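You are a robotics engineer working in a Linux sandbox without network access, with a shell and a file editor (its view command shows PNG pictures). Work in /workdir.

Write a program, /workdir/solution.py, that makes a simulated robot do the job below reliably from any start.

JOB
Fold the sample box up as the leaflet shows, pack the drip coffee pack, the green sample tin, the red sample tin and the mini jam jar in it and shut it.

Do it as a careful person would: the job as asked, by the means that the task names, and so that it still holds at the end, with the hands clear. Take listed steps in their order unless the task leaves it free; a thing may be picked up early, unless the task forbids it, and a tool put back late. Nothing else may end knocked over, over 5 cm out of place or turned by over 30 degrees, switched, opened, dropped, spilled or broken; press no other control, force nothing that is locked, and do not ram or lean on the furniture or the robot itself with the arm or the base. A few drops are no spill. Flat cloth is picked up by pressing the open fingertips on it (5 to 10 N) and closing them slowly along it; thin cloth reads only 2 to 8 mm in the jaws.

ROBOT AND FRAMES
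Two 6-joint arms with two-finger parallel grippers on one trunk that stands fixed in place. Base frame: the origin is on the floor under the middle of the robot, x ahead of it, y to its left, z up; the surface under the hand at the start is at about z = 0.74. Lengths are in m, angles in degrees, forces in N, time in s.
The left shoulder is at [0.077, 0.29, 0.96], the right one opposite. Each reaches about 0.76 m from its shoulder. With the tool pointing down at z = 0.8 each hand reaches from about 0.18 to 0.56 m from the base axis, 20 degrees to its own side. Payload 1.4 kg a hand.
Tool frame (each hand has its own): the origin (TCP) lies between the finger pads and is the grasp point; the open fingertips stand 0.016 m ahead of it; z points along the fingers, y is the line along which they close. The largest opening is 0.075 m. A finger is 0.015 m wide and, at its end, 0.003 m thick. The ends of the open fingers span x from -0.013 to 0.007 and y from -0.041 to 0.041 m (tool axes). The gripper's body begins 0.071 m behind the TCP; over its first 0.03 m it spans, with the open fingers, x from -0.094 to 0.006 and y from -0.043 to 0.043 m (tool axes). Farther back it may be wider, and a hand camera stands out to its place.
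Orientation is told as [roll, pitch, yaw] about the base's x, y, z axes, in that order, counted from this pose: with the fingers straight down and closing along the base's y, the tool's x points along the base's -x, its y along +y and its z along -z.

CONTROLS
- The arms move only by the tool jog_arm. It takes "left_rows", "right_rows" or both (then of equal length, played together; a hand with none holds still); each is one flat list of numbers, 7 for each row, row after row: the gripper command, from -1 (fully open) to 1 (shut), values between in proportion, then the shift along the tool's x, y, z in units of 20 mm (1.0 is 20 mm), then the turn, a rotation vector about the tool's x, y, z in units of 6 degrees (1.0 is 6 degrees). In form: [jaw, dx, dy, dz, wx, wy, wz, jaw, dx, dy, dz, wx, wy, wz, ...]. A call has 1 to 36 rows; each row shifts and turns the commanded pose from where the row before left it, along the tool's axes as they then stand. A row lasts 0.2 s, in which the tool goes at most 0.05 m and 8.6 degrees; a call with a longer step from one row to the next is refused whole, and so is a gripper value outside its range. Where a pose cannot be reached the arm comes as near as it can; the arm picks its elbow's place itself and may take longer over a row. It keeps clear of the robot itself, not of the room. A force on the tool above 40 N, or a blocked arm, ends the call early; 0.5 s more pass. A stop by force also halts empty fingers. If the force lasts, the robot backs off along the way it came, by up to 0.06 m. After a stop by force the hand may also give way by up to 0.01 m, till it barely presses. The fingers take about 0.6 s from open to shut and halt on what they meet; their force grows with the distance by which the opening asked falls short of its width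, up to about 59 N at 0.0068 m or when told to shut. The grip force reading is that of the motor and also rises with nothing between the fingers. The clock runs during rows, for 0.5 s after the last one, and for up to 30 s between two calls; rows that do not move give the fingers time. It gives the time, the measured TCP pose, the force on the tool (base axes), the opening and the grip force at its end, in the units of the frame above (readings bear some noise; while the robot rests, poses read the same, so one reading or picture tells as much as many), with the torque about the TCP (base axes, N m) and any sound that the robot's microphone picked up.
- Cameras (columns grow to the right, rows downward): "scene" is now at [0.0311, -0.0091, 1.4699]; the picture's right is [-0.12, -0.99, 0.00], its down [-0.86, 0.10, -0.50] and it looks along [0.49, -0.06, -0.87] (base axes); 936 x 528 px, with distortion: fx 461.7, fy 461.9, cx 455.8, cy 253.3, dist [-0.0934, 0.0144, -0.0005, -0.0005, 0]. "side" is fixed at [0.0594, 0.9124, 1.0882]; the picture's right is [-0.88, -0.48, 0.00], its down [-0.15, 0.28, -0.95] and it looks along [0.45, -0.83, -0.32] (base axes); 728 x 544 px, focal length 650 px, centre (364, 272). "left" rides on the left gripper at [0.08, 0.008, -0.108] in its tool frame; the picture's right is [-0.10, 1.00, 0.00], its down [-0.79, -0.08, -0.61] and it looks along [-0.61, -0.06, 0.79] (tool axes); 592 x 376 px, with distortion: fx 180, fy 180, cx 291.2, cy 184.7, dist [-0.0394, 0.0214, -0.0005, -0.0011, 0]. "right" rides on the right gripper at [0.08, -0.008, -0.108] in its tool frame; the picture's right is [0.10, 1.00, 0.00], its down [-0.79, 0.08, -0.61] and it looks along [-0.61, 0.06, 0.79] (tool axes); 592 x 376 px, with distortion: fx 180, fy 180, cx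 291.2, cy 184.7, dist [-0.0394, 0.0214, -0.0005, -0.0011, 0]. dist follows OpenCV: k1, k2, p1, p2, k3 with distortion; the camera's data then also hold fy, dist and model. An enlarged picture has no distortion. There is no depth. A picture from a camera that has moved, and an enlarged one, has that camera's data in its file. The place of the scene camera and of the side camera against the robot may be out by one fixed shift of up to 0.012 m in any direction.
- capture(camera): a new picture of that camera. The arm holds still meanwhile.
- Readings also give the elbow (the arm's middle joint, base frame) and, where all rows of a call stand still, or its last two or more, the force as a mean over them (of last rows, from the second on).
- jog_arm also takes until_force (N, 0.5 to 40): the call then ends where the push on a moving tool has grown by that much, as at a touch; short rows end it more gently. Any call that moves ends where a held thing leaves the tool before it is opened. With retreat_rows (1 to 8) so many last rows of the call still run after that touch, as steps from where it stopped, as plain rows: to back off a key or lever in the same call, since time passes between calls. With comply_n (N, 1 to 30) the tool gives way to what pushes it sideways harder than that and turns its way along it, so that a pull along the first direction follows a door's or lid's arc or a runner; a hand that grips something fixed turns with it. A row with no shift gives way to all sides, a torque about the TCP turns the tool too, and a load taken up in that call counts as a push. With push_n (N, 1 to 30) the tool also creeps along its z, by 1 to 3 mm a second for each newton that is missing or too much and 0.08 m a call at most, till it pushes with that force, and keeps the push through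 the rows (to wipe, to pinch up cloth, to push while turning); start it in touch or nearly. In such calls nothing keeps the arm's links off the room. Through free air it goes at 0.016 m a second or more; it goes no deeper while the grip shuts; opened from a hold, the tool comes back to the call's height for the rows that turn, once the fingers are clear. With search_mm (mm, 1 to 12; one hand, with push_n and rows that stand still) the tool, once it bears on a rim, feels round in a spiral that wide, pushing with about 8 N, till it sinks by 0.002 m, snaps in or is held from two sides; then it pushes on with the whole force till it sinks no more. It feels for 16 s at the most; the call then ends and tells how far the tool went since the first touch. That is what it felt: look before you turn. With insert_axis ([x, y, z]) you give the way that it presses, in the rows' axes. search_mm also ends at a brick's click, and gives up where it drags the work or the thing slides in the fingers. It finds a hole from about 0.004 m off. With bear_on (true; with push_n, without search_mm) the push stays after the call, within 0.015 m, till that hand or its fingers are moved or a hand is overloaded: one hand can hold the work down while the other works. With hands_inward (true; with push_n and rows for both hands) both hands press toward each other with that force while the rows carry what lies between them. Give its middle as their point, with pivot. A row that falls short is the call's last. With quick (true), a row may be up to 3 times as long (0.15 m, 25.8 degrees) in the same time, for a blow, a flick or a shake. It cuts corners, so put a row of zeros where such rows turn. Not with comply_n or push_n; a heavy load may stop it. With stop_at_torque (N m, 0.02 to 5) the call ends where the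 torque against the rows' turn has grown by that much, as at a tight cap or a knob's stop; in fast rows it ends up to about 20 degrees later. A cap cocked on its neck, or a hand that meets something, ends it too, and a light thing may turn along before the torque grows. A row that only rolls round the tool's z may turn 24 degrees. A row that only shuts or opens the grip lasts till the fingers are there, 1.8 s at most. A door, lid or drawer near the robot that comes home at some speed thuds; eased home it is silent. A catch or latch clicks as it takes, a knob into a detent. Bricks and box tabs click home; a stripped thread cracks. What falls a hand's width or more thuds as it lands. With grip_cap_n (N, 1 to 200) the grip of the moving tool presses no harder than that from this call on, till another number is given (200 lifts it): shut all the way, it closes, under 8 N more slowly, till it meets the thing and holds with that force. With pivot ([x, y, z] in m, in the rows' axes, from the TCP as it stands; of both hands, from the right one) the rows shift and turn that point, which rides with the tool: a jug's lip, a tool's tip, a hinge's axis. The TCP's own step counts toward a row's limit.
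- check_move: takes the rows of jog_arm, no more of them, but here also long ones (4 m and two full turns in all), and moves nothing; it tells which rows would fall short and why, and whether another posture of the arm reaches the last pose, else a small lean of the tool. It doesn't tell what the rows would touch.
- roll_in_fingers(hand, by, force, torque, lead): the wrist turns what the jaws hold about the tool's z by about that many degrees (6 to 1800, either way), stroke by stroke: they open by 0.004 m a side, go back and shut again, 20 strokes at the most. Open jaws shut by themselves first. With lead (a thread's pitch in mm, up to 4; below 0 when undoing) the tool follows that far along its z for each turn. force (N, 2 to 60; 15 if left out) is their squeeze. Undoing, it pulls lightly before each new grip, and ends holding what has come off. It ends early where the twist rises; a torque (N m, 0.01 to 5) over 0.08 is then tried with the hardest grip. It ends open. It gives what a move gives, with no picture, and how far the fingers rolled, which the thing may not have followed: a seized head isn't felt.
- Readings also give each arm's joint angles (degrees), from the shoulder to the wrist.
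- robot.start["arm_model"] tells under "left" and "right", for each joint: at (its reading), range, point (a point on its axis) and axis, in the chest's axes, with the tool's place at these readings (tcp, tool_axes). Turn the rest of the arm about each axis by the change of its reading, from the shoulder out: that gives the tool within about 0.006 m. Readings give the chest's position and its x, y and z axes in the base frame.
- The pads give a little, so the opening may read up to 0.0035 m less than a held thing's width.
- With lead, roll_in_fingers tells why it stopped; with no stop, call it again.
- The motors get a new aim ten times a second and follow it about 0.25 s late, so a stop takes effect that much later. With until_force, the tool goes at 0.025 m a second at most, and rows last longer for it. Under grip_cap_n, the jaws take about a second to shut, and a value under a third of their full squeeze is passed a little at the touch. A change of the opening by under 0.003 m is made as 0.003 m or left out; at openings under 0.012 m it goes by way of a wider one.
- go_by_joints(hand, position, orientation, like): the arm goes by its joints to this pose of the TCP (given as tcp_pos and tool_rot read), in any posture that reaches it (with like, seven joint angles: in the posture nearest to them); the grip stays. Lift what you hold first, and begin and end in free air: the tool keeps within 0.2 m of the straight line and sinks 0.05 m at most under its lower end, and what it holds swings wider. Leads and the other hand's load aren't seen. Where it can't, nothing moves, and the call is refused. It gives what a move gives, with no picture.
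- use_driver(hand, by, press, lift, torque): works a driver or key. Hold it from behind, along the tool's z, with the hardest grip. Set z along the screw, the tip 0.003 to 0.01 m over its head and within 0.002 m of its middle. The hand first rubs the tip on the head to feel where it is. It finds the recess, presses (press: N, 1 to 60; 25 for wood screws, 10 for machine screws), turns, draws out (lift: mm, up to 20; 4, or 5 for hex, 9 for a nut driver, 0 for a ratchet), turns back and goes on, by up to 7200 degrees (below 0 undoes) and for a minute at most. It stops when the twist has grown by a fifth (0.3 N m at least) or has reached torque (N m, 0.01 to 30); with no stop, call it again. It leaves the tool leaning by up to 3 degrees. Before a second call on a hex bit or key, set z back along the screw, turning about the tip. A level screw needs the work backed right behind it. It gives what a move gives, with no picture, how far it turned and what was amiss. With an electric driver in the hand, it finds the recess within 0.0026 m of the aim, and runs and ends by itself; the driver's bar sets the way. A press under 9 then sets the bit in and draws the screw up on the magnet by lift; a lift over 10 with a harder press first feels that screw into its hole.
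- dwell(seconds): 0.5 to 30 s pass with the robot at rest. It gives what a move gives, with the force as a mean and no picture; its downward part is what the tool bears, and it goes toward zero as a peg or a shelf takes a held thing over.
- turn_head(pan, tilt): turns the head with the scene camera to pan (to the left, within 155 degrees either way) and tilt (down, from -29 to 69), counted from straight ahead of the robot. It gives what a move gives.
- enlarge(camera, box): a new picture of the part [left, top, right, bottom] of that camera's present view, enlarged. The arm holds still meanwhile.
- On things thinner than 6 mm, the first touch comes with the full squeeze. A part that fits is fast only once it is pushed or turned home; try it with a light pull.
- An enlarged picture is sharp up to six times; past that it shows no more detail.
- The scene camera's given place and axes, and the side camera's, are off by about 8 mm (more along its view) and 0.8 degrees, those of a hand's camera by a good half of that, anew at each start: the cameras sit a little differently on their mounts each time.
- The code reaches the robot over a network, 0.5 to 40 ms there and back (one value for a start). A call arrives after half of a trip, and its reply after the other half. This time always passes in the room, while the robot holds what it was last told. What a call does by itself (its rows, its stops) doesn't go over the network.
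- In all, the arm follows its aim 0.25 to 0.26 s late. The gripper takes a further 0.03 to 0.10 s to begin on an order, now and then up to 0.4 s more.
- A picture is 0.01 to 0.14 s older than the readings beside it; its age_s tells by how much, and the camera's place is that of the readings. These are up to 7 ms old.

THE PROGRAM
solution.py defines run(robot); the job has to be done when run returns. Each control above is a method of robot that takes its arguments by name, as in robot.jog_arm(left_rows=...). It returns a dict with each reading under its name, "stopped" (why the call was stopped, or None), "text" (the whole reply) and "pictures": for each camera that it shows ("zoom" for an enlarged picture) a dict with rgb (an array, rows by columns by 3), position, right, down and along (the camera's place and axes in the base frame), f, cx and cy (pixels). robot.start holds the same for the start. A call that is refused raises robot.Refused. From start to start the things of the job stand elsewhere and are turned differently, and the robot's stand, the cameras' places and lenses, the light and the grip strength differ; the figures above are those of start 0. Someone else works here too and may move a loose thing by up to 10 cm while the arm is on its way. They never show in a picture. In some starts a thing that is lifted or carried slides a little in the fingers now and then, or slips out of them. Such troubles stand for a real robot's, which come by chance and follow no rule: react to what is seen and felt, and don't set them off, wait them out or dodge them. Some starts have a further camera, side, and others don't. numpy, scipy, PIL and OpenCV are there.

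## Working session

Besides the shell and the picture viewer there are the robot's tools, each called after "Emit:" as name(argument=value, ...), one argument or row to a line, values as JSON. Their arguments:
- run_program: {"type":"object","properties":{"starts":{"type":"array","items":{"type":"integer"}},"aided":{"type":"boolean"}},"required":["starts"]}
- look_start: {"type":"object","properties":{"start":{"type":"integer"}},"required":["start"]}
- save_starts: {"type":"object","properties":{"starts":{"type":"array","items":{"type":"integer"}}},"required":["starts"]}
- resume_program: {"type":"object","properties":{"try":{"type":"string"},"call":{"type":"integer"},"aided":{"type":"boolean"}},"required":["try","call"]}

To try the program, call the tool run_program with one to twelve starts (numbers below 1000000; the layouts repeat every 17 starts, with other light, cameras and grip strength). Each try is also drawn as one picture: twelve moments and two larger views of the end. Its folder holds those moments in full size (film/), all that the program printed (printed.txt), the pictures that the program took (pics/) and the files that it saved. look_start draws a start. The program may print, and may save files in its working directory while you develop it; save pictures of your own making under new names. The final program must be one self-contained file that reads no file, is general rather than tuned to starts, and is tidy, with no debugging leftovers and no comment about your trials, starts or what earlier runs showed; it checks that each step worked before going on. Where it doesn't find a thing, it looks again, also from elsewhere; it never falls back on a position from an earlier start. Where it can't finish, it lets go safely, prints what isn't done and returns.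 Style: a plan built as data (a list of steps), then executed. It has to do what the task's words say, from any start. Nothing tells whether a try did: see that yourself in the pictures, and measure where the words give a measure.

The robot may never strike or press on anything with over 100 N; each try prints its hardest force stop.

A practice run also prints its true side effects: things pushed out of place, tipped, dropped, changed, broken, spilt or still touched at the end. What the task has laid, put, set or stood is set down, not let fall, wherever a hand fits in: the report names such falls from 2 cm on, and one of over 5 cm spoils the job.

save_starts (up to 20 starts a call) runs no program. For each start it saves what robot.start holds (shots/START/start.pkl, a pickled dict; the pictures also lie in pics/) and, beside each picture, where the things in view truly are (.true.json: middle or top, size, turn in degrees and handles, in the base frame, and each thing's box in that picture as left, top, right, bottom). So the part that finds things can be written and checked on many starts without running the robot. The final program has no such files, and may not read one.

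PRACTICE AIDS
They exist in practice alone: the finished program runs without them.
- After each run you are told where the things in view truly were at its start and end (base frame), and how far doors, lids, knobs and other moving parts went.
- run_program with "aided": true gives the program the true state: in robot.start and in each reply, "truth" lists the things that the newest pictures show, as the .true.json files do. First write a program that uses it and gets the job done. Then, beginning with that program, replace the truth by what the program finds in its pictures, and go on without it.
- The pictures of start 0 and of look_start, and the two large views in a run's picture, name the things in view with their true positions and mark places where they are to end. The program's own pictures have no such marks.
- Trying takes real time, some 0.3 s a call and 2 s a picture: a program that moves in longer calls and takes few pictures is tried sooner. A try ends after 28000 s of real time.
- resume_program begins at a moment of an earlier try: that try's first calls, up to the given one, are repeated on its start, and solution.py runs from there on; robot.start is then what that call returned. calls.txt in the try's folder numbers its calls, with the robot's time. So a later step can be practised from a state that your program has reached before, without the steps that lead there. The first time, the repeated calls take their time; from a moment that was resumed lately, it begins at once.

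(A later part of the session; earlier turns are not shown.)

Emit:
run_program(
  starts=[4,5,3],
  aided=true,
)

```text
start 4: the program ran to its end; ended at 724 s after 552 calls; force stops 1, the hardest at 40 N; side effects: none; picture: runs/135_start4/film.png
truly, at the start (base frame, m): sample box middle [0.436, 0.275, 0.741], turned -3.0 degrees; drip coffee pack middle [0.329, -0.187, 0.754], turned -93.0 degrees; sample box inside top [0.436, 0.277, 0.743], turned -3.0 degrees; sample tin middle [0.542, -0.016, 0.754], turned 124.0 degrees; sample tin middle [0.418, -0.19, 0.754], turned 106.0 degrees; mini jam jar middle [0.386, -0.043, 0.757], turned 43.0 degrees; sample box left front ear middle [0.32, 0.176, 0.741], turned to -0.0 degrees (shut 90.0, open 0.0); sample box front wall middle [0.431, 0.171, 0.741], turned to -0.0 degrees (shut 90.0, open 0.0); sample box left side middle [0.325, 0.281, 0.741], turned to 0.0 degrees (shut 90.0, open 0.0); sample box wall top middle [0.43, 0.143, 0.741], turned to -0.0 degrees (shut 90.0, open 0.0); sample box inner wall middle [0.428, 0.115, 0.741], turned to 0.0 degrees (shut 90.0, open 0.0); sample box left back ear middle [0.33, 0.385, 0.741], turned to 0.0 degrees (shut 90.0, open 0.0); sample box right front ear middle [0.542, 0.165, 0.741], turned to -0.0 degrees (shut 90.0, open 0.0); sample box back wall middle [0.441, 0.38, 0.741], turned to -0.0 degrees (shut 90.0, open 0.0); sample box right side middle [0.548, 0.27, 0.741], turned to 0.0 degrees (shut 90.0, open 0.0); sample box right back ear middle [0.553, 0.374, 0.741], turned to 0.0 degrees (shut 90.0, open 0.0)
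truly, at the end (base frame, m): sample box middle [0.403, 0.113, 0.742], turned -2.0 degrees; drip coffee pack middle [0.329, -0.275, 0.754], turned 179.0 degrees; sample box inside top [0.403, 0.114, 0.743], turned -2.0 degrees; sample tin middle [0.542, -0.338, 0.755], turned 124.0 degrees; sample tin middle [0.425, -0.256, 0.755], turned 103.0 degrees; mini jam jar middle [0.509, -0.258, 0.757], turned 43.0 degrees; sample box lid flap middle [0.414, 0.41, 0.742], turned to 0.0 degrees (shut 90.0, open 0.0); sample box left lid wing middle [0.309, 0.323, 0.742], turned to 0.1 degrees (shut 90.0, open 0.0); sample box left front ear middle [0.343, 0.039, 0.767], turned to 89.6 degrees (shut 90.0, open 0.0); sample box wall top middle [0.401, 0.037, 0.792], turned to 79.9 degrees (shut 90.0, open 0.0); sample box lid middle [0.41, 0.316, 0.741], turned to -0.0 degrees (shut 90.0, open 0.0); sample box front wall middle [0.4, 0.034, 0.767], turned to 89.5 degrees (shut 90.0, open 0.0); sample box inner wall middle [0.401, 0.041, 0.768], turned to 99.2 degrees (shut 90.0, open 0.0); sample box right front ear middle [0.458, 0.035, 0.767], turned to 89.6 degrees (shut 90.0, open 0.0); sample box left side middle [0.316, 0.116, 0.767], turned to 88.8 degrees (shut 90.0, open 0.0); sample box left back ear middle [0.347, 0.189, 0.767], turned to 93.5 degrees (shut 90.0, open 0.0)
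truly, parts that move: sample box left front ear turns from 90 (shut) to 0 (open) degrees: -0 at the start, -4.3 to 123.7 on the way, 89.6 at the end; sample box front wall turns from 90 (shut) to 0 (open) degrees: -0 at the start, -0.2 to 93 on the way, 89.5 at the end; sample box left side turns from 90 (shut) to 0 (open) degrees: 0 at the start, 0 to 136.6 on the way, 88.8 at the end; sample box wall top turns from 90 (shut) to 0 (open) degrees: -0 at the start, -0.2 to 94.3 on the way, 79.9 at the end; sample box inner wall turns from 90 (shut) to 0 (open) degrees: 0 at the start, 0 to 109 on the way, 99.2 at the end; sample box left back ear turns from 90 (shut) to 0 (open) degrees: 0 at the start, -4.3 to 161.9 on the way, 93.5 at the end; sample box right front ear turns from 90 (shut) to 0 (open) degrees: -0 at the start, -1.5 to 135.6 on the way, 89.6 at the end; sample box back wall turns from 90 (shut) to 0 (open) degrees: -0 at the start, -0.2 to 1.8 on the way, -0 at the end

start 5: the program ran to its end; ended at 507 s after 386 calls; force stops 0; side effects: none; picture: runs/135_start5/film.png
truly, at the start (base frame, m): sample box middle [0.428, 0.017, 0.741], turned -19.0 degrees; drip coffee pack middle [0.536, -0.227, 0.754], turned -85.0 degrees; sample box inside top [0.428, 0.018, 0.743], turned -19.0 degrees; sample tin middle [0.306, -0.239, 0.754], turned 66.0 degrees; sample tin middle [0.651, -0.175, 0.754], turned -82.0 degrees; mini jam jar middle [0.404, -0.294, 0.757], turned -66.0 degrees; sample box left side middle [0.323, 0.053, 0.741], turned to 0.0 degrees (shut 90.0, open 0.0); sample box left front ear middle [0.288, -0.046, 0.741], turned to -0.0 degrees (shut 90.0, open 0.0); sample box left back ear middle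 [0.357, 0.151, 0.741], turned to 0.0 degrees (shut 90.0, open 0.0); sample box front wall middle [0.393, -0.082, 0.741], turned to -0.0 degrees (shut 90.0, open 0.0); sample box wall top middle [0.384, -0.109, 0.741], turned to -0.0 degrees (shut 90.0, open 0.0); sample box inner wall middle [0.375, -0.135, 0.741], turned to -0.0 degrees (shut 90.0, open 0.0); sample box back wall middle [0.462, 0.115, 0.741], turned to -0.0 degrees (shut 90.0, open 0.0); sample box left lid wing middle [0.401, 0.245, 0.741], turned to 0.0 degrees (shut 90.0, open 0.0); sample box right side middle [0.533, -0.02, 0.741], turned to 0.0 degrees (shut 90.0, open 0.0); sample box right front ear middle [0.498, -0.119, 0.741], turned to -0.0 degrees (shut 90.0, open 0.0)
truly, at the end (base frame, m): sample box middle [0.416, 0.107, 0.742], turned -2.0 degrees; drip coffee pack middle [0.535, -0.284, 0.754], turned 179.0 degrees; sample box inside top [0.416, 0.109, 0.743], turned -2.0 degrees; sample tin middle [0.308, -0.264, 0.755], turned 66.0 degrees; sample tin middle [0.552, -0.374, 0.755], turned -86.0 degrees; mini jam jar middle [0.404, -0.294, 0.757], turned -66.0 degrees; sample box lid flap middle [0.426, 0.405, 0.742], turned to 0.1 degrees (shut 90.0, open 0.0); sample box left lid wing middle [0.322, 0.316, 0.742], turned to 0.0 degrees (shut 90.0, open 0.0); sample box left front ear middle [0.356, 0.033, 0.767], turned to 89.6 degrees (shut 90.0, open 0.0); sample box wall top middle [0.414, 0.031, 0.792], turned to 80.3 degrees (shut 90.0, open 0.0); sample box lid middle [0.423, 0.31, 0.741], turned to -0.0 degrees (shut 90.0, open 0.0); sample box front wall middle [0.414, 0.028, 0.767], turned to 89.5 degrees (shut 90.0, open 0.0); sample box inner wall middle [0.414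, 0.035, 0.768], turned to 98.8 degrees (shut 90.0, open 0.0); sample box right front ear middle [0.472, 0.029, 0.767], turned to 89.6 degrees (shut 90.0, open 0.0); sample box left side middle [0.329, 0.11, 0.767], turned to 88.9 degrees (shut 90.0, open 0.0); sample box left back ear middle [0.36, 0.183, 0.767], turned to 92.6 degrees (shut 90.0, open 0.0)
truly, parts that move: sample box left side turns from 90 (shut) to 0 (open) degrees: 0 at the start, 0 to 135.8 on the way, 88.9 at the end; sample box left front ear turns from 90 (shut) to 0 (open) degrees: -0 at the start, -2.7 to 128.9 on the way, 89.6 at the end; sample box left back ear turns from 90 (shut) to 0 (open) degrees: 0 at the start, -2.7 to 159.7 on the way, 92.6 at the end; sample box front wall turns from 90 (shut) to 0 (open) degrees: -0 at the start, -0 to 92.6 on the way, 89.5 at the end; sample box wall top turns from 90 (shut) to 0 (open) degrees: -0 at the start, -0.2 to 95.3 on the way, 80.3 at the end; sample box inner wall turns from 90 (shut) to 0 (open) degrees: -0 at the start, -0 to 110.9 on the way, 98.8 at the end; sample box back wall turns from 90 (shut) to 0 (open) degrees: -0 at the start, -0.3 to 0.9 on the way, -0 at the end; sample box left lid wing turns from 90 (shut) to 0 (open) degrees: 0 at the start, 0 to 0 on the way, 0 at the end

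start 3: the program ran to its end; ended at 593 s after 442 calls; force stops 2, the hardest at 40 N; side effects: none; picture: runs/135_start3/film.png
truly, at the start (base frame, m): sample box middle [0.406, 0.128, 0.741], turned 39.0 degrees; drip coffee pack middle [0.535, -0.156, 0.754], turned 20.0 degrees; sample box inside top [0.405, 0.13, 0.743], turned 39.0 degrees; sample tin middle [0.346, -0.12, 0.754], turned -13.0 degrees; sample tin middle [0.267, -0.307, 0.754], turned 89.0 degrees; mini jam jar middle [0.428, -0.258, 0.757], turned -130.0 degrees; sample box left side middle [0.319, 0.059, 0.741], turned to 0.0 degrees (shut 90.0, open 0.0); sample box left back ear middle [0.254, 0.14, 0.741], turned to 0.0 degrees (shut 90.0, open 0.0); sample box left front ear middle [0.385, -0.023, 0.741], turned to -0.0 degrees (shut 90.0, open 0.0); sample box back wall middle [0.341, 0.21, 0.741], turned to -0.0 degrees (shut 90.0, open 0.0); sample box left lid wing middle [0.198, 0.226, 0.741], turned to 0.0 degrees (shut 90.0, open 0.0); sample box front wall middle [0.471, 0.047, 0.741], turned to -0.0 degrees (shut 90.0, open 0.0); sample box wall top middle [0.489, 0.025, 0.741], turned to -0.0 degrees (shut 90.0, open 0.0); sample box inner wall middle [0.507, 0.003, 0.741], turned to 0.0 degrees (shut 90.0, open 0.0); sample box lid middle [0.279, 0.287, 0.741], turned to 0.0 degrees (shut 90.0, open 0.0); sample box right side middle [0.493, 0.198, 0.741], turned to 0.0 degrees (shut 90.0, open 0.0)
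truly, at the end (base frame, m): sample box middle [0.413, 0.129, 0.742], turned -1.0 degrees; drip coffee pack middle [0.53, -0.279, 0.754], turned -1.0 degrees; sample box inside top [0.413, 0.131, 0.743], turned -1.0 degrees; sample tin middle [0.365, -0.311, 0.755], turned -14.0 degrees; sample tin middle [0.267, -0.307, 0.754], turned 89.0 degrees; mini jam jar middle [0.428, -0.258, 0.757], turned -130.0 degrees; sample box left lid wing middle [0.315, 0.337, 0.742], turned to 0.1 degrees (shut 90.0, open 0.0); sample box lid flap middle [0.417, 0.427, 0.742], turned to 0.0 degrees (shut 90.0, open 0.0); sample box lid middle [0.416, 0.333, 0.741], turned to 0.0 degrees (shut 90.0, open 0.0); sample box left front ear middle [0.355, 0.054, 0.767], turned to 89.6 degrees (shut 90.0, open 0.0); sample box wall top middle [0.413, 0.053, 0.792], turned to 79.5 degrees (shut 90.0, open 0.0); sample box front wall middle [0.412, 0.05, 0.767], turned to 89.5 degrees (shut 90.0, open 0.0); sample box inner wall middle [0.413, 0.057, 0.768], turned to 99.5 degrees (shut 90.0, open 0.0); sample box left back ear middle [0.355, 0.203, 0.767], turned to 94.6 degrees (shut 90.0, open 0.0); sample box back wall middle [0.415, 0.234, 0.741], turned to -0.0 degrees (shut 90.0, open 0.0); sample box right lid wing middle [0.517, 0.335, 0.742], turned to 0.0 degrees (shut 90.0, open 0.0)
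truly, parts that move: sample box left side turns from 90 (shut) to 0 (open) degrees: 0 at the start, 0 to 134.7 on the way, 88.8 at the end; sample box left back ear turns from 90 (shut) to 0 (open) degrees: 0 at the start, -0.8 to 163.9 on the way, 94.6 at the end; sample box left front ear turns from 90 (shut) to 0 (open) degrees: -0 at the start, -0.9 to 129.5 on the way, 89.6 at the end; sample box back wall turns from 90 (shut) to 0 (open) degrees: -0 at the start, -0.2 to 1.6 on the way, -0 at the end; sample box left lid wing turns from 90 (shut) to 0 (open) degrees: 0 at the start, 0 to 0.1 on the way, 0.1 at the end; sample box front wall turns from 90 (shut) to 0 (open) degrees: -0 at the start, -0 to 94.3 on the way, 89.5 at the end; sample box wall top turns from 90 (shut) to 0 (open) degrees: -0 at the start, -0.1 to 92.5 on the way, 79.5 at the end; sample box inner wall turns from 90 (shut) to 0 (open) degrees: 0 at the start, -1.5 to 109.7 on the way, 99.5 at the end
```

```bash
cd /workdir; awk '/== 12 /,/== 13 /' runs/135_start5/log.txt | sed 's/LFe=/e/;s/ RFe=/,/;s/^\([0-9]*\)  */\1 /' | cut -c1-130
```

```text
416 == 12 close the front wall (call 319, real 482) [0.413 0.145 y-3 t0 L=76 R=77 e74,76 LBe=93 RBe=96 T=16 I=3]
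419 fit [-0.4 -1.8] -0 err [-9.3  0.9] 0.7  (0.1s)
423 -- look (call 326)
425 fit [-0.  -0.3] 0 err [-9.3  4.6] 0.7 F=1/0 T=16/16 (1.1s)
428 r lift_f [-170   47] [-203   10] w50 g0 [ 9 -5] 0 L=76 R=77 e74,76 F=0 T=16 I=3
430 r lift_f [-133   44] [-167    7] w50 g1 [ 9 -5] 0 L=76 R=77 e74,76 F=0 T=16 I=3
432 r lift_f [-149   30] [-154   24] w8 g0 [ 9 -5] 0 L=76 R=77 e74,76 F=8 T=24 I=7
434 r lift_f [-140   46] [-143   44] w2 g18 [ 9 -5] 0 L=76 R=77 e74,76 F=21 T=28 I=8
434 r lift_f [-122   68] [-124   67] w2 g18 [ 9 -5] 0 L=76 R=77 e74,76 F=46 T=19 I=4
436 r lift_f [-103   78] [-106   78] w2 g19 [ 9 -5] 0 L=73 R=75 e79,80 F=62 T=19 I=4
442 r lift_f [-131  104] [-153   93] w25 g0 [ 9 -5] 0 L=73 R=75 e75,76 F=32 T=17 I=4
442 -- look (call 338)
444 fit [-2.4  0.5] -0 err [-11.7   5.1] 0.6 F=34/32 T=19/17 (1.0s)
447 r bend_w [-113   36] [-136   18] w29 g0 [12 -5] 0 L=73 R=75 e75,76 F=32 T=17 I=4
448 r bend_w [-111   36] [-134   19] w29 g0 [12 -5] 0 L=73 R=75 e75,76 F=32 T=17 I=4
451 r bend_w [-122   28] [-124   27] w2 g29 [12 -5] 0 L=73 R=75 e75,76 F=28 T=23 I=2
452 r bend_w [-121   29] [-123   28] w3 g30 [12 -5] 0 L=73 R=75 e75,76 F=28 T=38 I=4
453 r bend_w [-121   28] [-124   27] w2 g29 [12 -5] 0 L=73 R=75 e75,76 F=27 T=39 I=4
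454 r bend_w [-122   24] [-124   24] w3 g30 [12 -5] 0 L=73 R=75 e75,76 F=22 T=63 I=7
456 !! row 3 (row 3: the arm would meet the other arm bend_wall_top
456 r bend_w [-120   25] [-123   26] w3 g29 [12 -5] 0 L=73 R=75 e75,76 F=22 T=76 I=9
456 r bend_w [-121   25] [-123   26] w2 g30 [12 -5] 0 L=73 R=75 e75,76 F=22 T=77 I=9
463 r bend_w [-138   82] [-167   79] w30 g0 [12 -5] 0 L=73 R=75 e75,76 F=26 T=38 I=4
463 -- look (call 352)
465 fit [ 0.8 -2.5] 0 err [-10.9   2.6] 0.7 F=29/26 T=36/38 (1.0s)
468 r roll_i [-156   68] [-187   23] w55 g0 [11 -3] 0 L=73 R=75 e75,76 F=26 T=38 I=4
468 r roll_i [-153   66] [-184   21] w55 g0 [11 -3] 0 L=73 R=75 e75,76 F=26 T=38 I=4
470 r roll_i [-80  87] [-111   41] w55 g0 [11 -3] 0 L=72 R=74 e77,78 F=57 T=58 I=6
471 r roll_i [-79  85] [-109   39] w55 g0 [11 -3] 0 L=72 R=74 e76,78 F=56 T=60 I=7
472 r roll_i [-63  82] [-92  35] w55 g1 [11 -3] 0 L=72 R=73 e80,80 F=64 T=65 I=8
473 r roll_i [-63  82] [-92  35] w55 g1 [11 -3] 0 L=72 R=73 e80,80 F=65 T=65 I=8
473 r roll_i [-55  83] [-83  36] w55 g1 [11 -3] 0 L=72 R=73 e89,88 F=78 T=53 I=6
474 r roll_i [-53  83] [-82  36] w55 g1 [11 -3] 0 L=72 R=73 e91,90 F=80 T=52 I=6
475 r roll_i [-45  83] [-81  41] w55 g0 [11 -3] 0 L=73 R=74 e97,96 F=85 T=52 I=6
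476 r roll_i [-38  76] [-76  42] w52 g0 [11 -3] 0 L=75 R=76 e108,107 F=91 T=54 I=7
477 r roll_i [-33  70] [-76  41] w52 g1 [11 -3] 0 L=79 R=80 e112,111 F=93 T=61 I=10
478 r roll_i [-33  61] [-77  37] w49 g3 [11 -3] 0 L=84 R=85 e112,110 F=90 T=71 I=14
479 r roll_i [-40  48] [-85  27] w49 g3 [11 -3] 0 L=92 R=92 e96,95 F=83 T=88 I=26
480 !! stopped in row 2 (right hand): the arm was blocked (hand on something outside) roll_inner_wall
480 r roll_i [-29  55] [-73  33] w49 g2 [11 -3] 0 L=88 R=88 e89,89 F=84 T=82 I=28
483 r roll_i [-65  18] [-111    5] w48 g0 [  0 -26] 0 L=90 R=90 e90,90 F=88 T=95 I=52
485 18 0 L=90 R=90 e90,90 F=88 T=95 I=52]
490 r latch_ [-84  13] [-117    5] w34 g0 [ -1 -41] 0 L=90 R=90 e90,90 F=88 T=94 I=58
490 r latch_ [-97  10] [-131    5] w34 g1 [  0 -56] 0 L=90 R=90 e90,90 F=88 T=95 I=57
492 !! stopped in row 3 (right hand): the held thing left the tool latch_front_wall
492 r latch_ [-99  10] [-125   12] w27 g1 [  7 -49] 0 L=88 R=88 e90,90 F=89 T=78 I=86
493 r latch_ [-95   9] [-121   11] w26 g2 [ 10 -45] 0 L=88 R=88 e90,90 F=89 T=81 I=84
494 r latch_ [-90   9] [-115   11] w26 g2 [ 14 -40] 0 L=89 R=89 e90,90 F=89 T=81 I=84
496 r latch_ [-99  11] [-108   12] w9 g16 [ 16 -34] 1 L=88 R=88 e90,90 F=90 T=70 I=110
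498 r latch_ [-95  19] [-116   20] w20 g0 [ 16 -35] 0 L=88 R=88 e90,90 F=90 T=70 I=109
501 r latch_ [-100   25] [-110   25] w9 g9 [ 17 -36] 1 L=88 R=88 e90,90 F=90 T=69 I=111
502 !! heard: click, click latch_front_wall
502 r latch_ [-102    8] [-111    9] w10 g7 [ 14 -39] 0 L=89 R=89 e90,90 F=90 T=80 I=100
505 r close_ [-94  82] [-129   84] w35 g0 [ 14 -37] 0 L=89 R=89 e90,90 F=90 T=80 I=99
507 == 13 set the box for packing (call 386, real 616) [0.416 0.107 y-2 t0 L=89 R=89 e90,90 LBe=93 RBe=81 F=90 T=80 I=99]
```

```bash
cd /workdir; for s in 4 3; do echo "--- $s"; awk '/== 12 /,/== 13 /' runs/135_start$s/log.txt | sed 's/LFe=/e/;s/ RFe=/,/;s/^\([0-9]*\)  */\1 /' | grep -v " r lift_f\| l \| r close" | cut -c1-110 | awk '/ r bend_w/{if(++n%4)next} {print}' | head -120; done
```

```text
--- 4
444 == 12 close the front wall (call 342, real 493) [0.406 0.149 y-3 t0 L=79 R=78 e71,78 LBe=94 RBe=95 T=9 I=1
447 fit [-2.3 -1.9] -0 err [-2.9 -5.2] 0.3 T=20/9 I=0/10,89/78 (0.1s)
451 -- look (call 349)
453 fit [2.  0.5] -0 err [-0.9 -1.7] 1.3 F=1/-0 T=17/9 I=0/10,89/78 (1.0s)
470 -- look (call 362)
472 fit [-2.3 -2.7] 0 err [-3.2 -4.5] 1.5 F=33/33 T=22/11 I=0/11,89/79 (1.0s)
480 r bend_w [-124   26] [-126   25] w2 g27 [3 4] 0 L=73 R=76 e72,79 F=23 T=25 I=22
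483 !! row 3 (row 3: the arm would meet the other arm bend_wall_top
490 r bend_w [-137   83] [-166   79] w30 g0 [3 4] 0 L=73 R=76 e71,79 F=26 T=31 I=10
490 -- look (call 375)
492 fit [ 0.9 -1.6] -0 err [-2.3 -6.1] 1.4 F=28/26 T=37/31 I=0/10,89/79 (1.0s)
494 r roll_i [-156   66] [-187   21] w54 g0 [2 6] 0 L=73 R=76 e71,79 F=26 T=31 I=10
496 r roll_i [-81  86] [-111   41] w54 g0 [2 6] 0 L=73 R=76 e71,79 F=46 T=38 I=11
497 r roll_i [-81  87] [-111   41] w54 g0 [2 6] 0 L=73 R=76 e71,79 F=46 T=38 I=11
498 r roll_i [-56 101] [-83  53] w54 g0 [2 6] 0 L=72 R=75 e85,86 F=79 T=41 I=11
498 r roll_i [-60 100] [-86  53] w54 g0 [2 6] 0 L=72 R=75 e84,85 F=75 T=40 I=11
499 r roll_i [-51 101] [-77  54] w54 g0 [2 6] 0 L=72 R=75 e93,91 F=85 T=37 I=11
500 r roll_i [-49 101] [-75  54] w54 g0 [2 6] 0 L=72 R=75 e95,93 F=87 T=36 I=11
501 r roll_i [-46  97] [-80  54] w54 g0 [2 6] 0 L=72 R=75 e90,88 F=83 T=36 I=11
502 r roll_i [-37  90] [-74  54] w51 g0 [2 6] 0 L=72 R=75 e99,98 F=90 T=36 I=10
503 r roll_i [-33  85] [-75  55] w52 g0 [2 6] 0 L=73 R=75 e99,97 F=88 T=40 I=12
504 r roll_i [-34  80] [-77  56] w50 g8 [2 6] 0 L=74 R=76 e98,96 F=86 T=48 I=12
505 r roll_i [-35  79] [-79  56] w50 g8 [2 6] 0 L=74 R=76 e96,94 F=82 T=54 I=12
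506 !! stopped in row 2 (right hand): the arm was blocked (hand on something outside) roll_inner_wall
506 r roll_i [-82  16] [-129    4] w48 g0 [-2  6] 0 L=80 R=79 e71,79 F=17 T=50 I=9
508 r roll_i [-102   11] [-150    3] w48 g0 [-9  7] 0 L=78 R=79 e52,79 F=8 T=50 I=9
510 10 0 L=78 R=79 e52,79 F=8 T=50 I=9]
514 r latch_ [-130   21] [-163   15] w34 g0 [ -8 -11] 0 L=78 R=79 e57,78 F=17 T=50 I=9
515 r latch_ [-121   29] [-154   22] w34 g0 [ -8 -11] 0 L=78 R=79 e57,78 F=17 T=50 I=9
516 r latch_ [-126   25] [-151   26] w26 g0 [ -9 -10] 0 L=78 R=79 e57,78 F=20 T=50 I=9
517 r latch_ [-125   18] [-150   19] w26 g0 [-9 -9] 0 L=78 R=79 e57,78 F=19 T=51 I=10
520 r latch_ [-135   35] [-137   35] w2 g23 [-21  -7] 0 L=77 R=79 e58,78 F=24 T=54 I=12
526 fit [-25.1 -11.3] 1 err [-5.4 -5.4] 0.9 F=44/25 T=41/50 I=0/11,89/78 e73/58 (0.6s)
529 fit [4.4 3.1] 0 err [-1.  -2.2] 1.0 F=39/25 T=40/50 I=0/11,89/78 e73/58 (0.6s)
540 fit [-2.4 -7.7] -0 err [-1.2 -9.7] 0.8 F=36/19 T=39/50 I=0/11,89/79 e72/58 (0.5s)
550 fit [-2.   4.4] 0 err [ 0.2 -0.6] 1.1 F=33/18 T=39/50 I=0/11,89/79 e71/58 (0.1s)
553 fit [-0.4 -2.2] -0 err [-0.2 -2.8] 0.8 F=30/18 T=43/50 I=0/11,88/79 e71/58 (0.1s)
557 -- look (call 433)
559 fit [-1.6 -1. ] 0 err [-1.8 -3.9] 0.9 F=21/18 T=56/50 I=0/11,88/79 e71/58 (0.9s)
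575 -- look (call 445)
577 fit [-0.5  0.3] 0 err [-2.2 -4.6] 1.3 F=26/27 T=47/38 I=0/7,88/79 (1.0s)
580 r roll_i [-152   67] [-184   21] w55 g0 [2 5] 0 L=71 R=78 e72,79 F=27 T=38 I=7
581 r roll_i [-80  86] [-110   40] w55 g1 [2 5] 0 L=71 R=78 e72,79 F=46 T=57 I=11
582 r roll_i [-81  80] [-112   34] w55 g1 [2 5] 0 L=71 R=78 e72,79 F=45 T=52 I=11
583 r roll_i [-60  93] [-89  46] w55 g0 [2 5] 0 L=71 R=76 e83,85 F=74 T=51 I=11
584 r roll_i [-60  95] [-87  47] w55 g0 [2 5] 0 L=71 R=76 e86,86 F=77 T=48 I=11
584 r roll_i [-50  96] [-77  48] w55 g0 [2 5] 0 L=71 R=76 e101,98 F=89 T=42 I=10
585 r roll_i [-49  96] [-76  48] w55 g0 [2 5] 0 L=71 R=76 e103,100 F=90 T=42 I=10
586 r roll_i [-43  93] [-77  50] w55 g0 [2 5] 0 L=72 R=76 e101,98 F=89 T=41 I=10
587 r roll_i [-36  86] [-73  50] w52 g0 [2 5] 0 L=73 R=77 e106,103 F=93 T=40 I=10
588 r roll_i [-33  81] [-76  50] w52 g0 [2 5] 0 L=74 R=77 e105,101 F=91 T=45 I=10
589 r roll_i [-37  75] [-79  51] w49 g0 [2 5] 0 L=76 R=78 e100,97 F=86 T=55 I=13
590 r roll_i [-44  71] [-87  51] w48 g0 [2 5] 0 L=78 R=79 e92,90 F=76 T=66 I=17
591 r roll_i [-61  56] [-107   40] w49 g0 [2 5] 0 L=89 R=89 e87,87 F=51 T=92 I=22
593 56 0 L=90 R=90 e87,87 F=51 T=92 I=22]
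599 55 0 L=90 R=90 e87,87 F=50 T=93 I=22]
605 55 0 L=91 R=91 e88,88 F=49 T=94 I=22]
611 55 0 L=91 R=91 e88,89 F=48 T=94 I=22]
617 55 0 L=91 R=91 e89,90 F=48 T=94 I=22]
623 54 0 L=91 R=91 e90,91 F=48 T=94 I=22]
629 55 0 L=91 R=91 e90,92 F=48 T=94 I=22]
635 55 0 L=91 R=91 e91,93 F=48 T=94 I=22]
641 55 0 L=91 R=91 e91,94 F=48 T=94 I=23]
647 55 0 L=91 R=91 e92,94 F=48 T=94 I=23]
663 fit [ 1.4 20. ] -1 err [-1.8 -2.6] 0.8 T=42/51 I=0/11,87/79 e71/78 (0.6s)
666 fit [-0.8 -0.6] -0 err [-2.7 -3.2] 0.8 T=41/51 I=0/11,87/79 (0.1s)
675 fit [0.  1.7] -0 err [-0.8 -3.3] 0.5 T=42/51 I=0/11,86/79 (0.1s)
678 fit [5.5 0.8] 0 err [ 4.8 -2.5] 0.6 T=44/51 I=0/11,86/79 (0.1s)
682 -- look (call 520)
684 fit [-7.  -2.9] -0 err [-2.2 -5.4] 0.6 F=48/47 T=65/51 I=0/11,86/79 (1.0s)
687 r roll_i [-112   78] [-144   33] w55 g0 [2 5] 0 L=79 R=79 e77,79 F=47 T=51 I=11
688 r roll_i [-110   77] [-142   32] w55 g0 [2 5] 0 L=79 R=79 e77,79 F=47 T=51 I=11
689 r roll_i [-79  87] [-109   41] w55 g1 [2 5] 0 L=77 R=78 e80,80 F=57 T=52 I=11
690 r roll_i [-79  86] [-108   40] w55 g0 [2 5] 0 L=77 R=78 e79,80 F=57 T=54 I=11
690 r roll_i [-66  81] [-96  34] w55 g1 [2 5] 0 L=76 R=77 e81,82 F=64 T=57 I=11
692 r roll_i [-51  82] [-80  36] w55 g1 [2 5] 0 L=75 R=76 e94,93 F=85 T=46 I=11
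692 r roll_i [-51  82] [-80  36] w55 g1 [2 5] 0 L=75 R=76 e94,93 F=85 T=46 I=11
693 r roll_i [-47  79] [-83  37] w55 g0 [2 5] 0 L=76 R=76 e91,90 F=82 T=50 I=11
694 r roll_i [-40  71] [-80  37] w52 g0 [2 5] 0 L=78 R=78 e98,98 F=86 T=55 I=13
695 r roll_i [-36  64] [-80  35] w52 g0 [2 5] 0 L=81 R=81 e100,102 F=87 T=61 I=18
696 r roll_i [-42  46] [-87  24] w50 g2 [2 5] 0 L=90 R=90 e89,90 F=80 T=86 I=26
697 r roll_i [-43  44] [-88  24] w50 g3 [2 5] 0 L=90 R=90 e89,89 F=80 T=79 I=39
699 !! stopped in row 2 (right hand): the arm was blocked (hand on something outside) roll_inner_wall
699 r roll_i [-44  25] [-88   8] w47 g1 [3 3] 0 L=89 R=89 e89,89 F=88 T=84 I=61
701 !! stopped in row 6 (right hand): the arm was blocked (hand on something outside) roll_inner_wall
701 r roll_i [-45  25] [-88   8] w47 g1 [ 4 -2] 0 L=89 R=89 e89,89 F=87 T=83 I=58
703 19 0 L=89 R=89 e89,89 F=88 T=83 I=59]
707 r latch_ [-83   9] [-117    3] w34 g0 [ -6 -35] 0 L=89 R=89 e90,90 F=88 T=86 I=66
708 r latch_ [-82   7] [-116    2] w34 g1 [ -6 -35] 0 L=89 R=89 e90,90 F=88 T=86 I=66
709 r latch_ [-85   6] [-112    8] w27 g8 [ -4 -30] 0 L=89 R=89 e91,91 F=90 T=87 I=74
710 r latch_ [-77   6] [-104    8] w27 g7 [  2 -22] 0 L=89 R=89 e91,91 F=90 T=87 I=74
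713 r latch_ [-92   9] [-102    9] w10 g7 [  2 -20] 1 L=88 R=88 e90,90 F=90 T=71 I=109
714 r latch_ [-90  15] [-110   17] w20 g0 [  2 -22] 0 L=88 R=88 e90,90 F=90 T=76 I=102
717 r latch_ [-94  22] [-104   23] w10 g7 [  2 -22] 2 L=89 R=89 e90,90 F=90 T=77 I=104
719 !! heard: click, click latch_front_wall
719 r latch_ [-100    7] [-110    7] w10 g6 [ -1 -25] 0 L=89 R=89 e90,90 F=90 T=80 I=100
724 == 13 set the box for packing (call 552, real 839) [0.403 0.113 y-2 t0 L=89 R=89 e90,90 LBe=94 RBe=94 F=90
--- 3
390 == 12 close the front wall (call 305, real 444) [0.407 0.141 y0 t0 L=76 R=75 e74,76 LBe=95 RBe=95 T=14]
393 fit [-1. -1.] -0 err [-1.7 -0.1] -0.1  (0.1s)
397 -- look (call 312)
399 fit [-0.4  2.2] -0 err [-2.1  4.1] -0.3 F=1/0 T=13/14 (1.0s)
415 -- look (call 324)
417 fit [-2.6 -3.1] 0 err [-4.7  0.9] -0.0 F=35/34 T=18/16 (1.0s)
426 r bend_w [-122   28] [-125   27] w3 g29 [ 5 -1] 0 L=73 R=73 e75,76 F=28 T=36 I=5
429 !! row 3 (row 3: the arm would meet the other arm bend_wall_top
429 r bend_w [-121   24] [-124   25] w3 g29 [ 5 -1] 0 L=73 R=73 e75,76 F=20 T=79 I=7
436 -- look (call 338)
438 fit [ 0.8 -1.3] -0 err [-3.9 -0.4] -0.1 F=31/26 T=35/41 (1.0s)
440 r roll_i [-155   66] [-186   21] w55 g0 [4 0] 0 L=73 R=73 e75,76 F=26 T=41 I=1
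442 r roll_i [-80  85] [-110   40] w54 g0 [4 0] 0 L=72 R=72 e78,78 F=59 T=58 I=4
443 r roll_i [-80  83] [-110   37] w55 g0 [4 0] 0 L=72 R=72 e77,77 F=58 T=61 I=4
444 r roll_i [-64  83] [-93  37] w55 g0 [4 0] 0 L=72 R=71 e81,80 F=66 T=64 I=5
444 r roll_i [-64  81] [-93  35] w55 g1 [4 0] 0 L=72 R=71 e81,80 F=66 T=64 I=5
445 r roll_i [-53  79] [-82  32] w55 g1 [4 0] 0 L=72 R=71 e94,94 F=82 T=54 I=4
446 r roll_i [-45  81] [-80  39] w55 g0 [4 0] 0 L=72 R=72 e100,100 F=86 T=53 I=3
447 r roll_i [-37  73] [-76  39] w52 g0 [4 0] 0 L=75 R=74 e111,112 F=93 T=55 I=4
448 r roll_i [-33  68] [-77  40] w52 g1 [4 0] 0 L=78 R=77 e116,117 F=94 T=61 I=6
449 r roll_i [-32  66] [-75  42] w49 g3 [4 0] 0 L=80 R=79 e118,119 F=94 T=62 I=10
450 r roll_i [-33  63] [-77  41] w49 g3 [4 0] 0 L=80 R=80 e118,120 F=94 T=62 I=13
451 r roll_i [-32  62] [-77  41] w49 g3 [4 0] 0 L=81 R=81 e119,120 F=94 T=61 I=16
453 61 0 L=82 R=82 e120,121 F=94 T=64 I=17]
459 59 0 L=84 R=84 e121,122 F=92 T=68 I=18]
465 55 0 L=87 R=87 e121,123 F=92 T=72 I=18]
471 52 0 L=92 R=92 e122,123 F=91 T=78 I=19]
477 52 0 L=92 R=92 e121,122 F=91 T=78 I=19]
483 51 0 L=92 R=92 e120,120 F=91 T=78 I=20]
489 51 0 L=92 R=92 e119,119 F=91 T=78 I=20]
495 50 0 L=92 R=92 e118,118 F=91 T=78 I=21]
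501 50 0 L=92 R=92 e116,116 F=91 T=78 I=22]
507 50 0 L=92 R=92 e114,114 F=91 T=78 I=24]
523 fit [ 4. 10.] -1 err [1.1 1.7] 0.3 I=0/13 (0.1s)
527 -- look (call 396)
529 fit [-5.1  1.2] -0 err [-4.   2.9] 0.1 F=53/53 T=56/45 I=0/13 (0.9s)
532 r roll_i [-111   81] [-143   36] w55 g0 [ 4 -3] 0 L=78 R=76 e79,77 F=53 T=45 I=13
533 r roll_i [-80  86] [-110   40] w55 g0 [ 4 -3] 0 L=77 R=74 e82,81 F=64 T=46 I=13
534 r roll_i [-80  83] [-110   37] w55 g0 [ 4 -3] 0 L=77 R=74 e82,81 F=64 T=48 I=13
535 r roll_i [-63  84] [-92  38] w55 g0 [ 4 -3] 0 L=76 R=74 e84,84 F=73 T=50 I=13
535 r roll_i [-62  83] [-92  37] w55 g0 [ 4 -3] 0 L=76 R=74 e84,84 F=73 T=50 I=14
536 r roll_i [-55  79] [-84  33] w55 g1 [ 4 -3] 0 L=76 R=73 e92,93 F=84 T=45 I=13
537 r roll_i [-46  79] [-82  37] w55 g0 [ 4 -3] 0 L=76 R=74 e99,101 F=89 T=44 I=13
538 r roll_i [-41  71] [-80  37] w52 g0 [ 4 -3] 0 L=78 R=76 e107,110 F=94 T=48 I=16
539 r roll_i [-38  67] [-82  38] w52 g0 [ 4 -3] 0 L=79 R=78 e109,112 F=94 T=49 I=22
540 r roll_i [-37  63] [-80  40] w49 g2 [ 4 -3] 0 L=81 R=81 e111,114 F=93 T=54 I=25
541 r roll_i [-37  60] [-82  39] w50 g2 [ 4 -3] 0 L=82 R=82 e111,115 F=93 T=54 I=29
542 r roll_i [-38  55] [-81  35] w47 g4 [ 4 -3] 0 L=86 R=86 e110,114 F=91 T=63 I=31
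544 53 0 L=87 R=88 e110,115 F=91 T=64 I=33]
550 47 0 L=88 R=92 e90,111 F=90 T=68 I=40]
556 43 0 L=88 R=92 e90,105 F=90 T=65 I=53]
564 r latch_ [-74  13] [-106    5] w32 g1 [  2 -27] 0 L=89 R=89 e90,90 F=88 T=87 I=66
565 r latch_ [-83  12] [-115    6] w33 g1 [  1 -35] 0 L=89 R=89 e90,90 F=88 T=87 I=66
566 r latch_ [-83   8] [-109    9] w26 g7 [  6 -30] 0 L=89 R=89 e90,90 F=89 T=89 I=73
568 !! stopped in row 1 (right hand): the held thing left the tool latch_front_wall
568 r latch_ [-81   9] [-106   10] w26 g5 [  8 -28] 0 L=89 R=89 e90,90 F=89 T=88 I=74
568 r latch_ [-77   9] [-103   10] w26 g4 [ 10 -25] 0 L=89 R=89 e90,90 F=89 T=88 I=75
571 r latch_ [-89  12] [-98  12] w9 g8 [ 12 -21] 1 L=88 R=88 e90,90 F=90 T=70 I=110
572 r latch_ [-85  20] [-105   21] w20 g0 [ 13 -22] 0 L=88 R=88 e90,90 F=90 T=72 I=106
575 r latch_ [-92  23] [-101   24] w9 g19 [ 12 -23] 1 L=88 R=88 e90,90 F=90 T=73 I=108
577 r latch_ [-91  22] [-101   22] w9 g20 [ 12 -23] 0 L=88 R=88 e90,90 F=90 T=74 I=106
578 !! stopped in row 2 (right hand): force 40 N latch_front_wall
578 r latch_ [-89   9] [-115   10] w26 g0 [ 12 -23] 0 L=88 R=88 e90,90 F=90 T=74 I=105
579 r latch_ [-88   9] [-114   11] w26 g0 [ 12 -23] 0 L=88 R=88 e90,90 F=90 T=74 I=105
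580 r latch_ [-85   9] [-111   12] w26 g0 [ 14 -21] 0 L=88 R=88 e90,90 F=90 T=74 I=105
582 r latch_ [-88  13] [-97  13] w9 g21 [ 14 -19] 1 L=89 R=89 e90,90 F=90 T=75 I=105
583 r latch_ [-86  17] [-106   19] w20 g0 [ 14 -20] 0 L=88 R=88 e90,90 F=90 T=75 I=104
586 r latch_ [-89  25] [-99  26] w9 g9 [ 14 -21] 2 L=89 R=89 e90,90 F=90 T=75 I=106
588 !! heard: click, click latch_front_wall
588 r latch_ [-91   8] [-101    8] w10 g7 [ 11 -22] 0 L=89 R=89 e90,90 F=90 T=80 I=101
593 == 13 set the box for packing (call 442, real 713) [0.413 0.129 y-1 t0 L=89 R=89 e90,90 LBe=95 RBe=94 F=90
```

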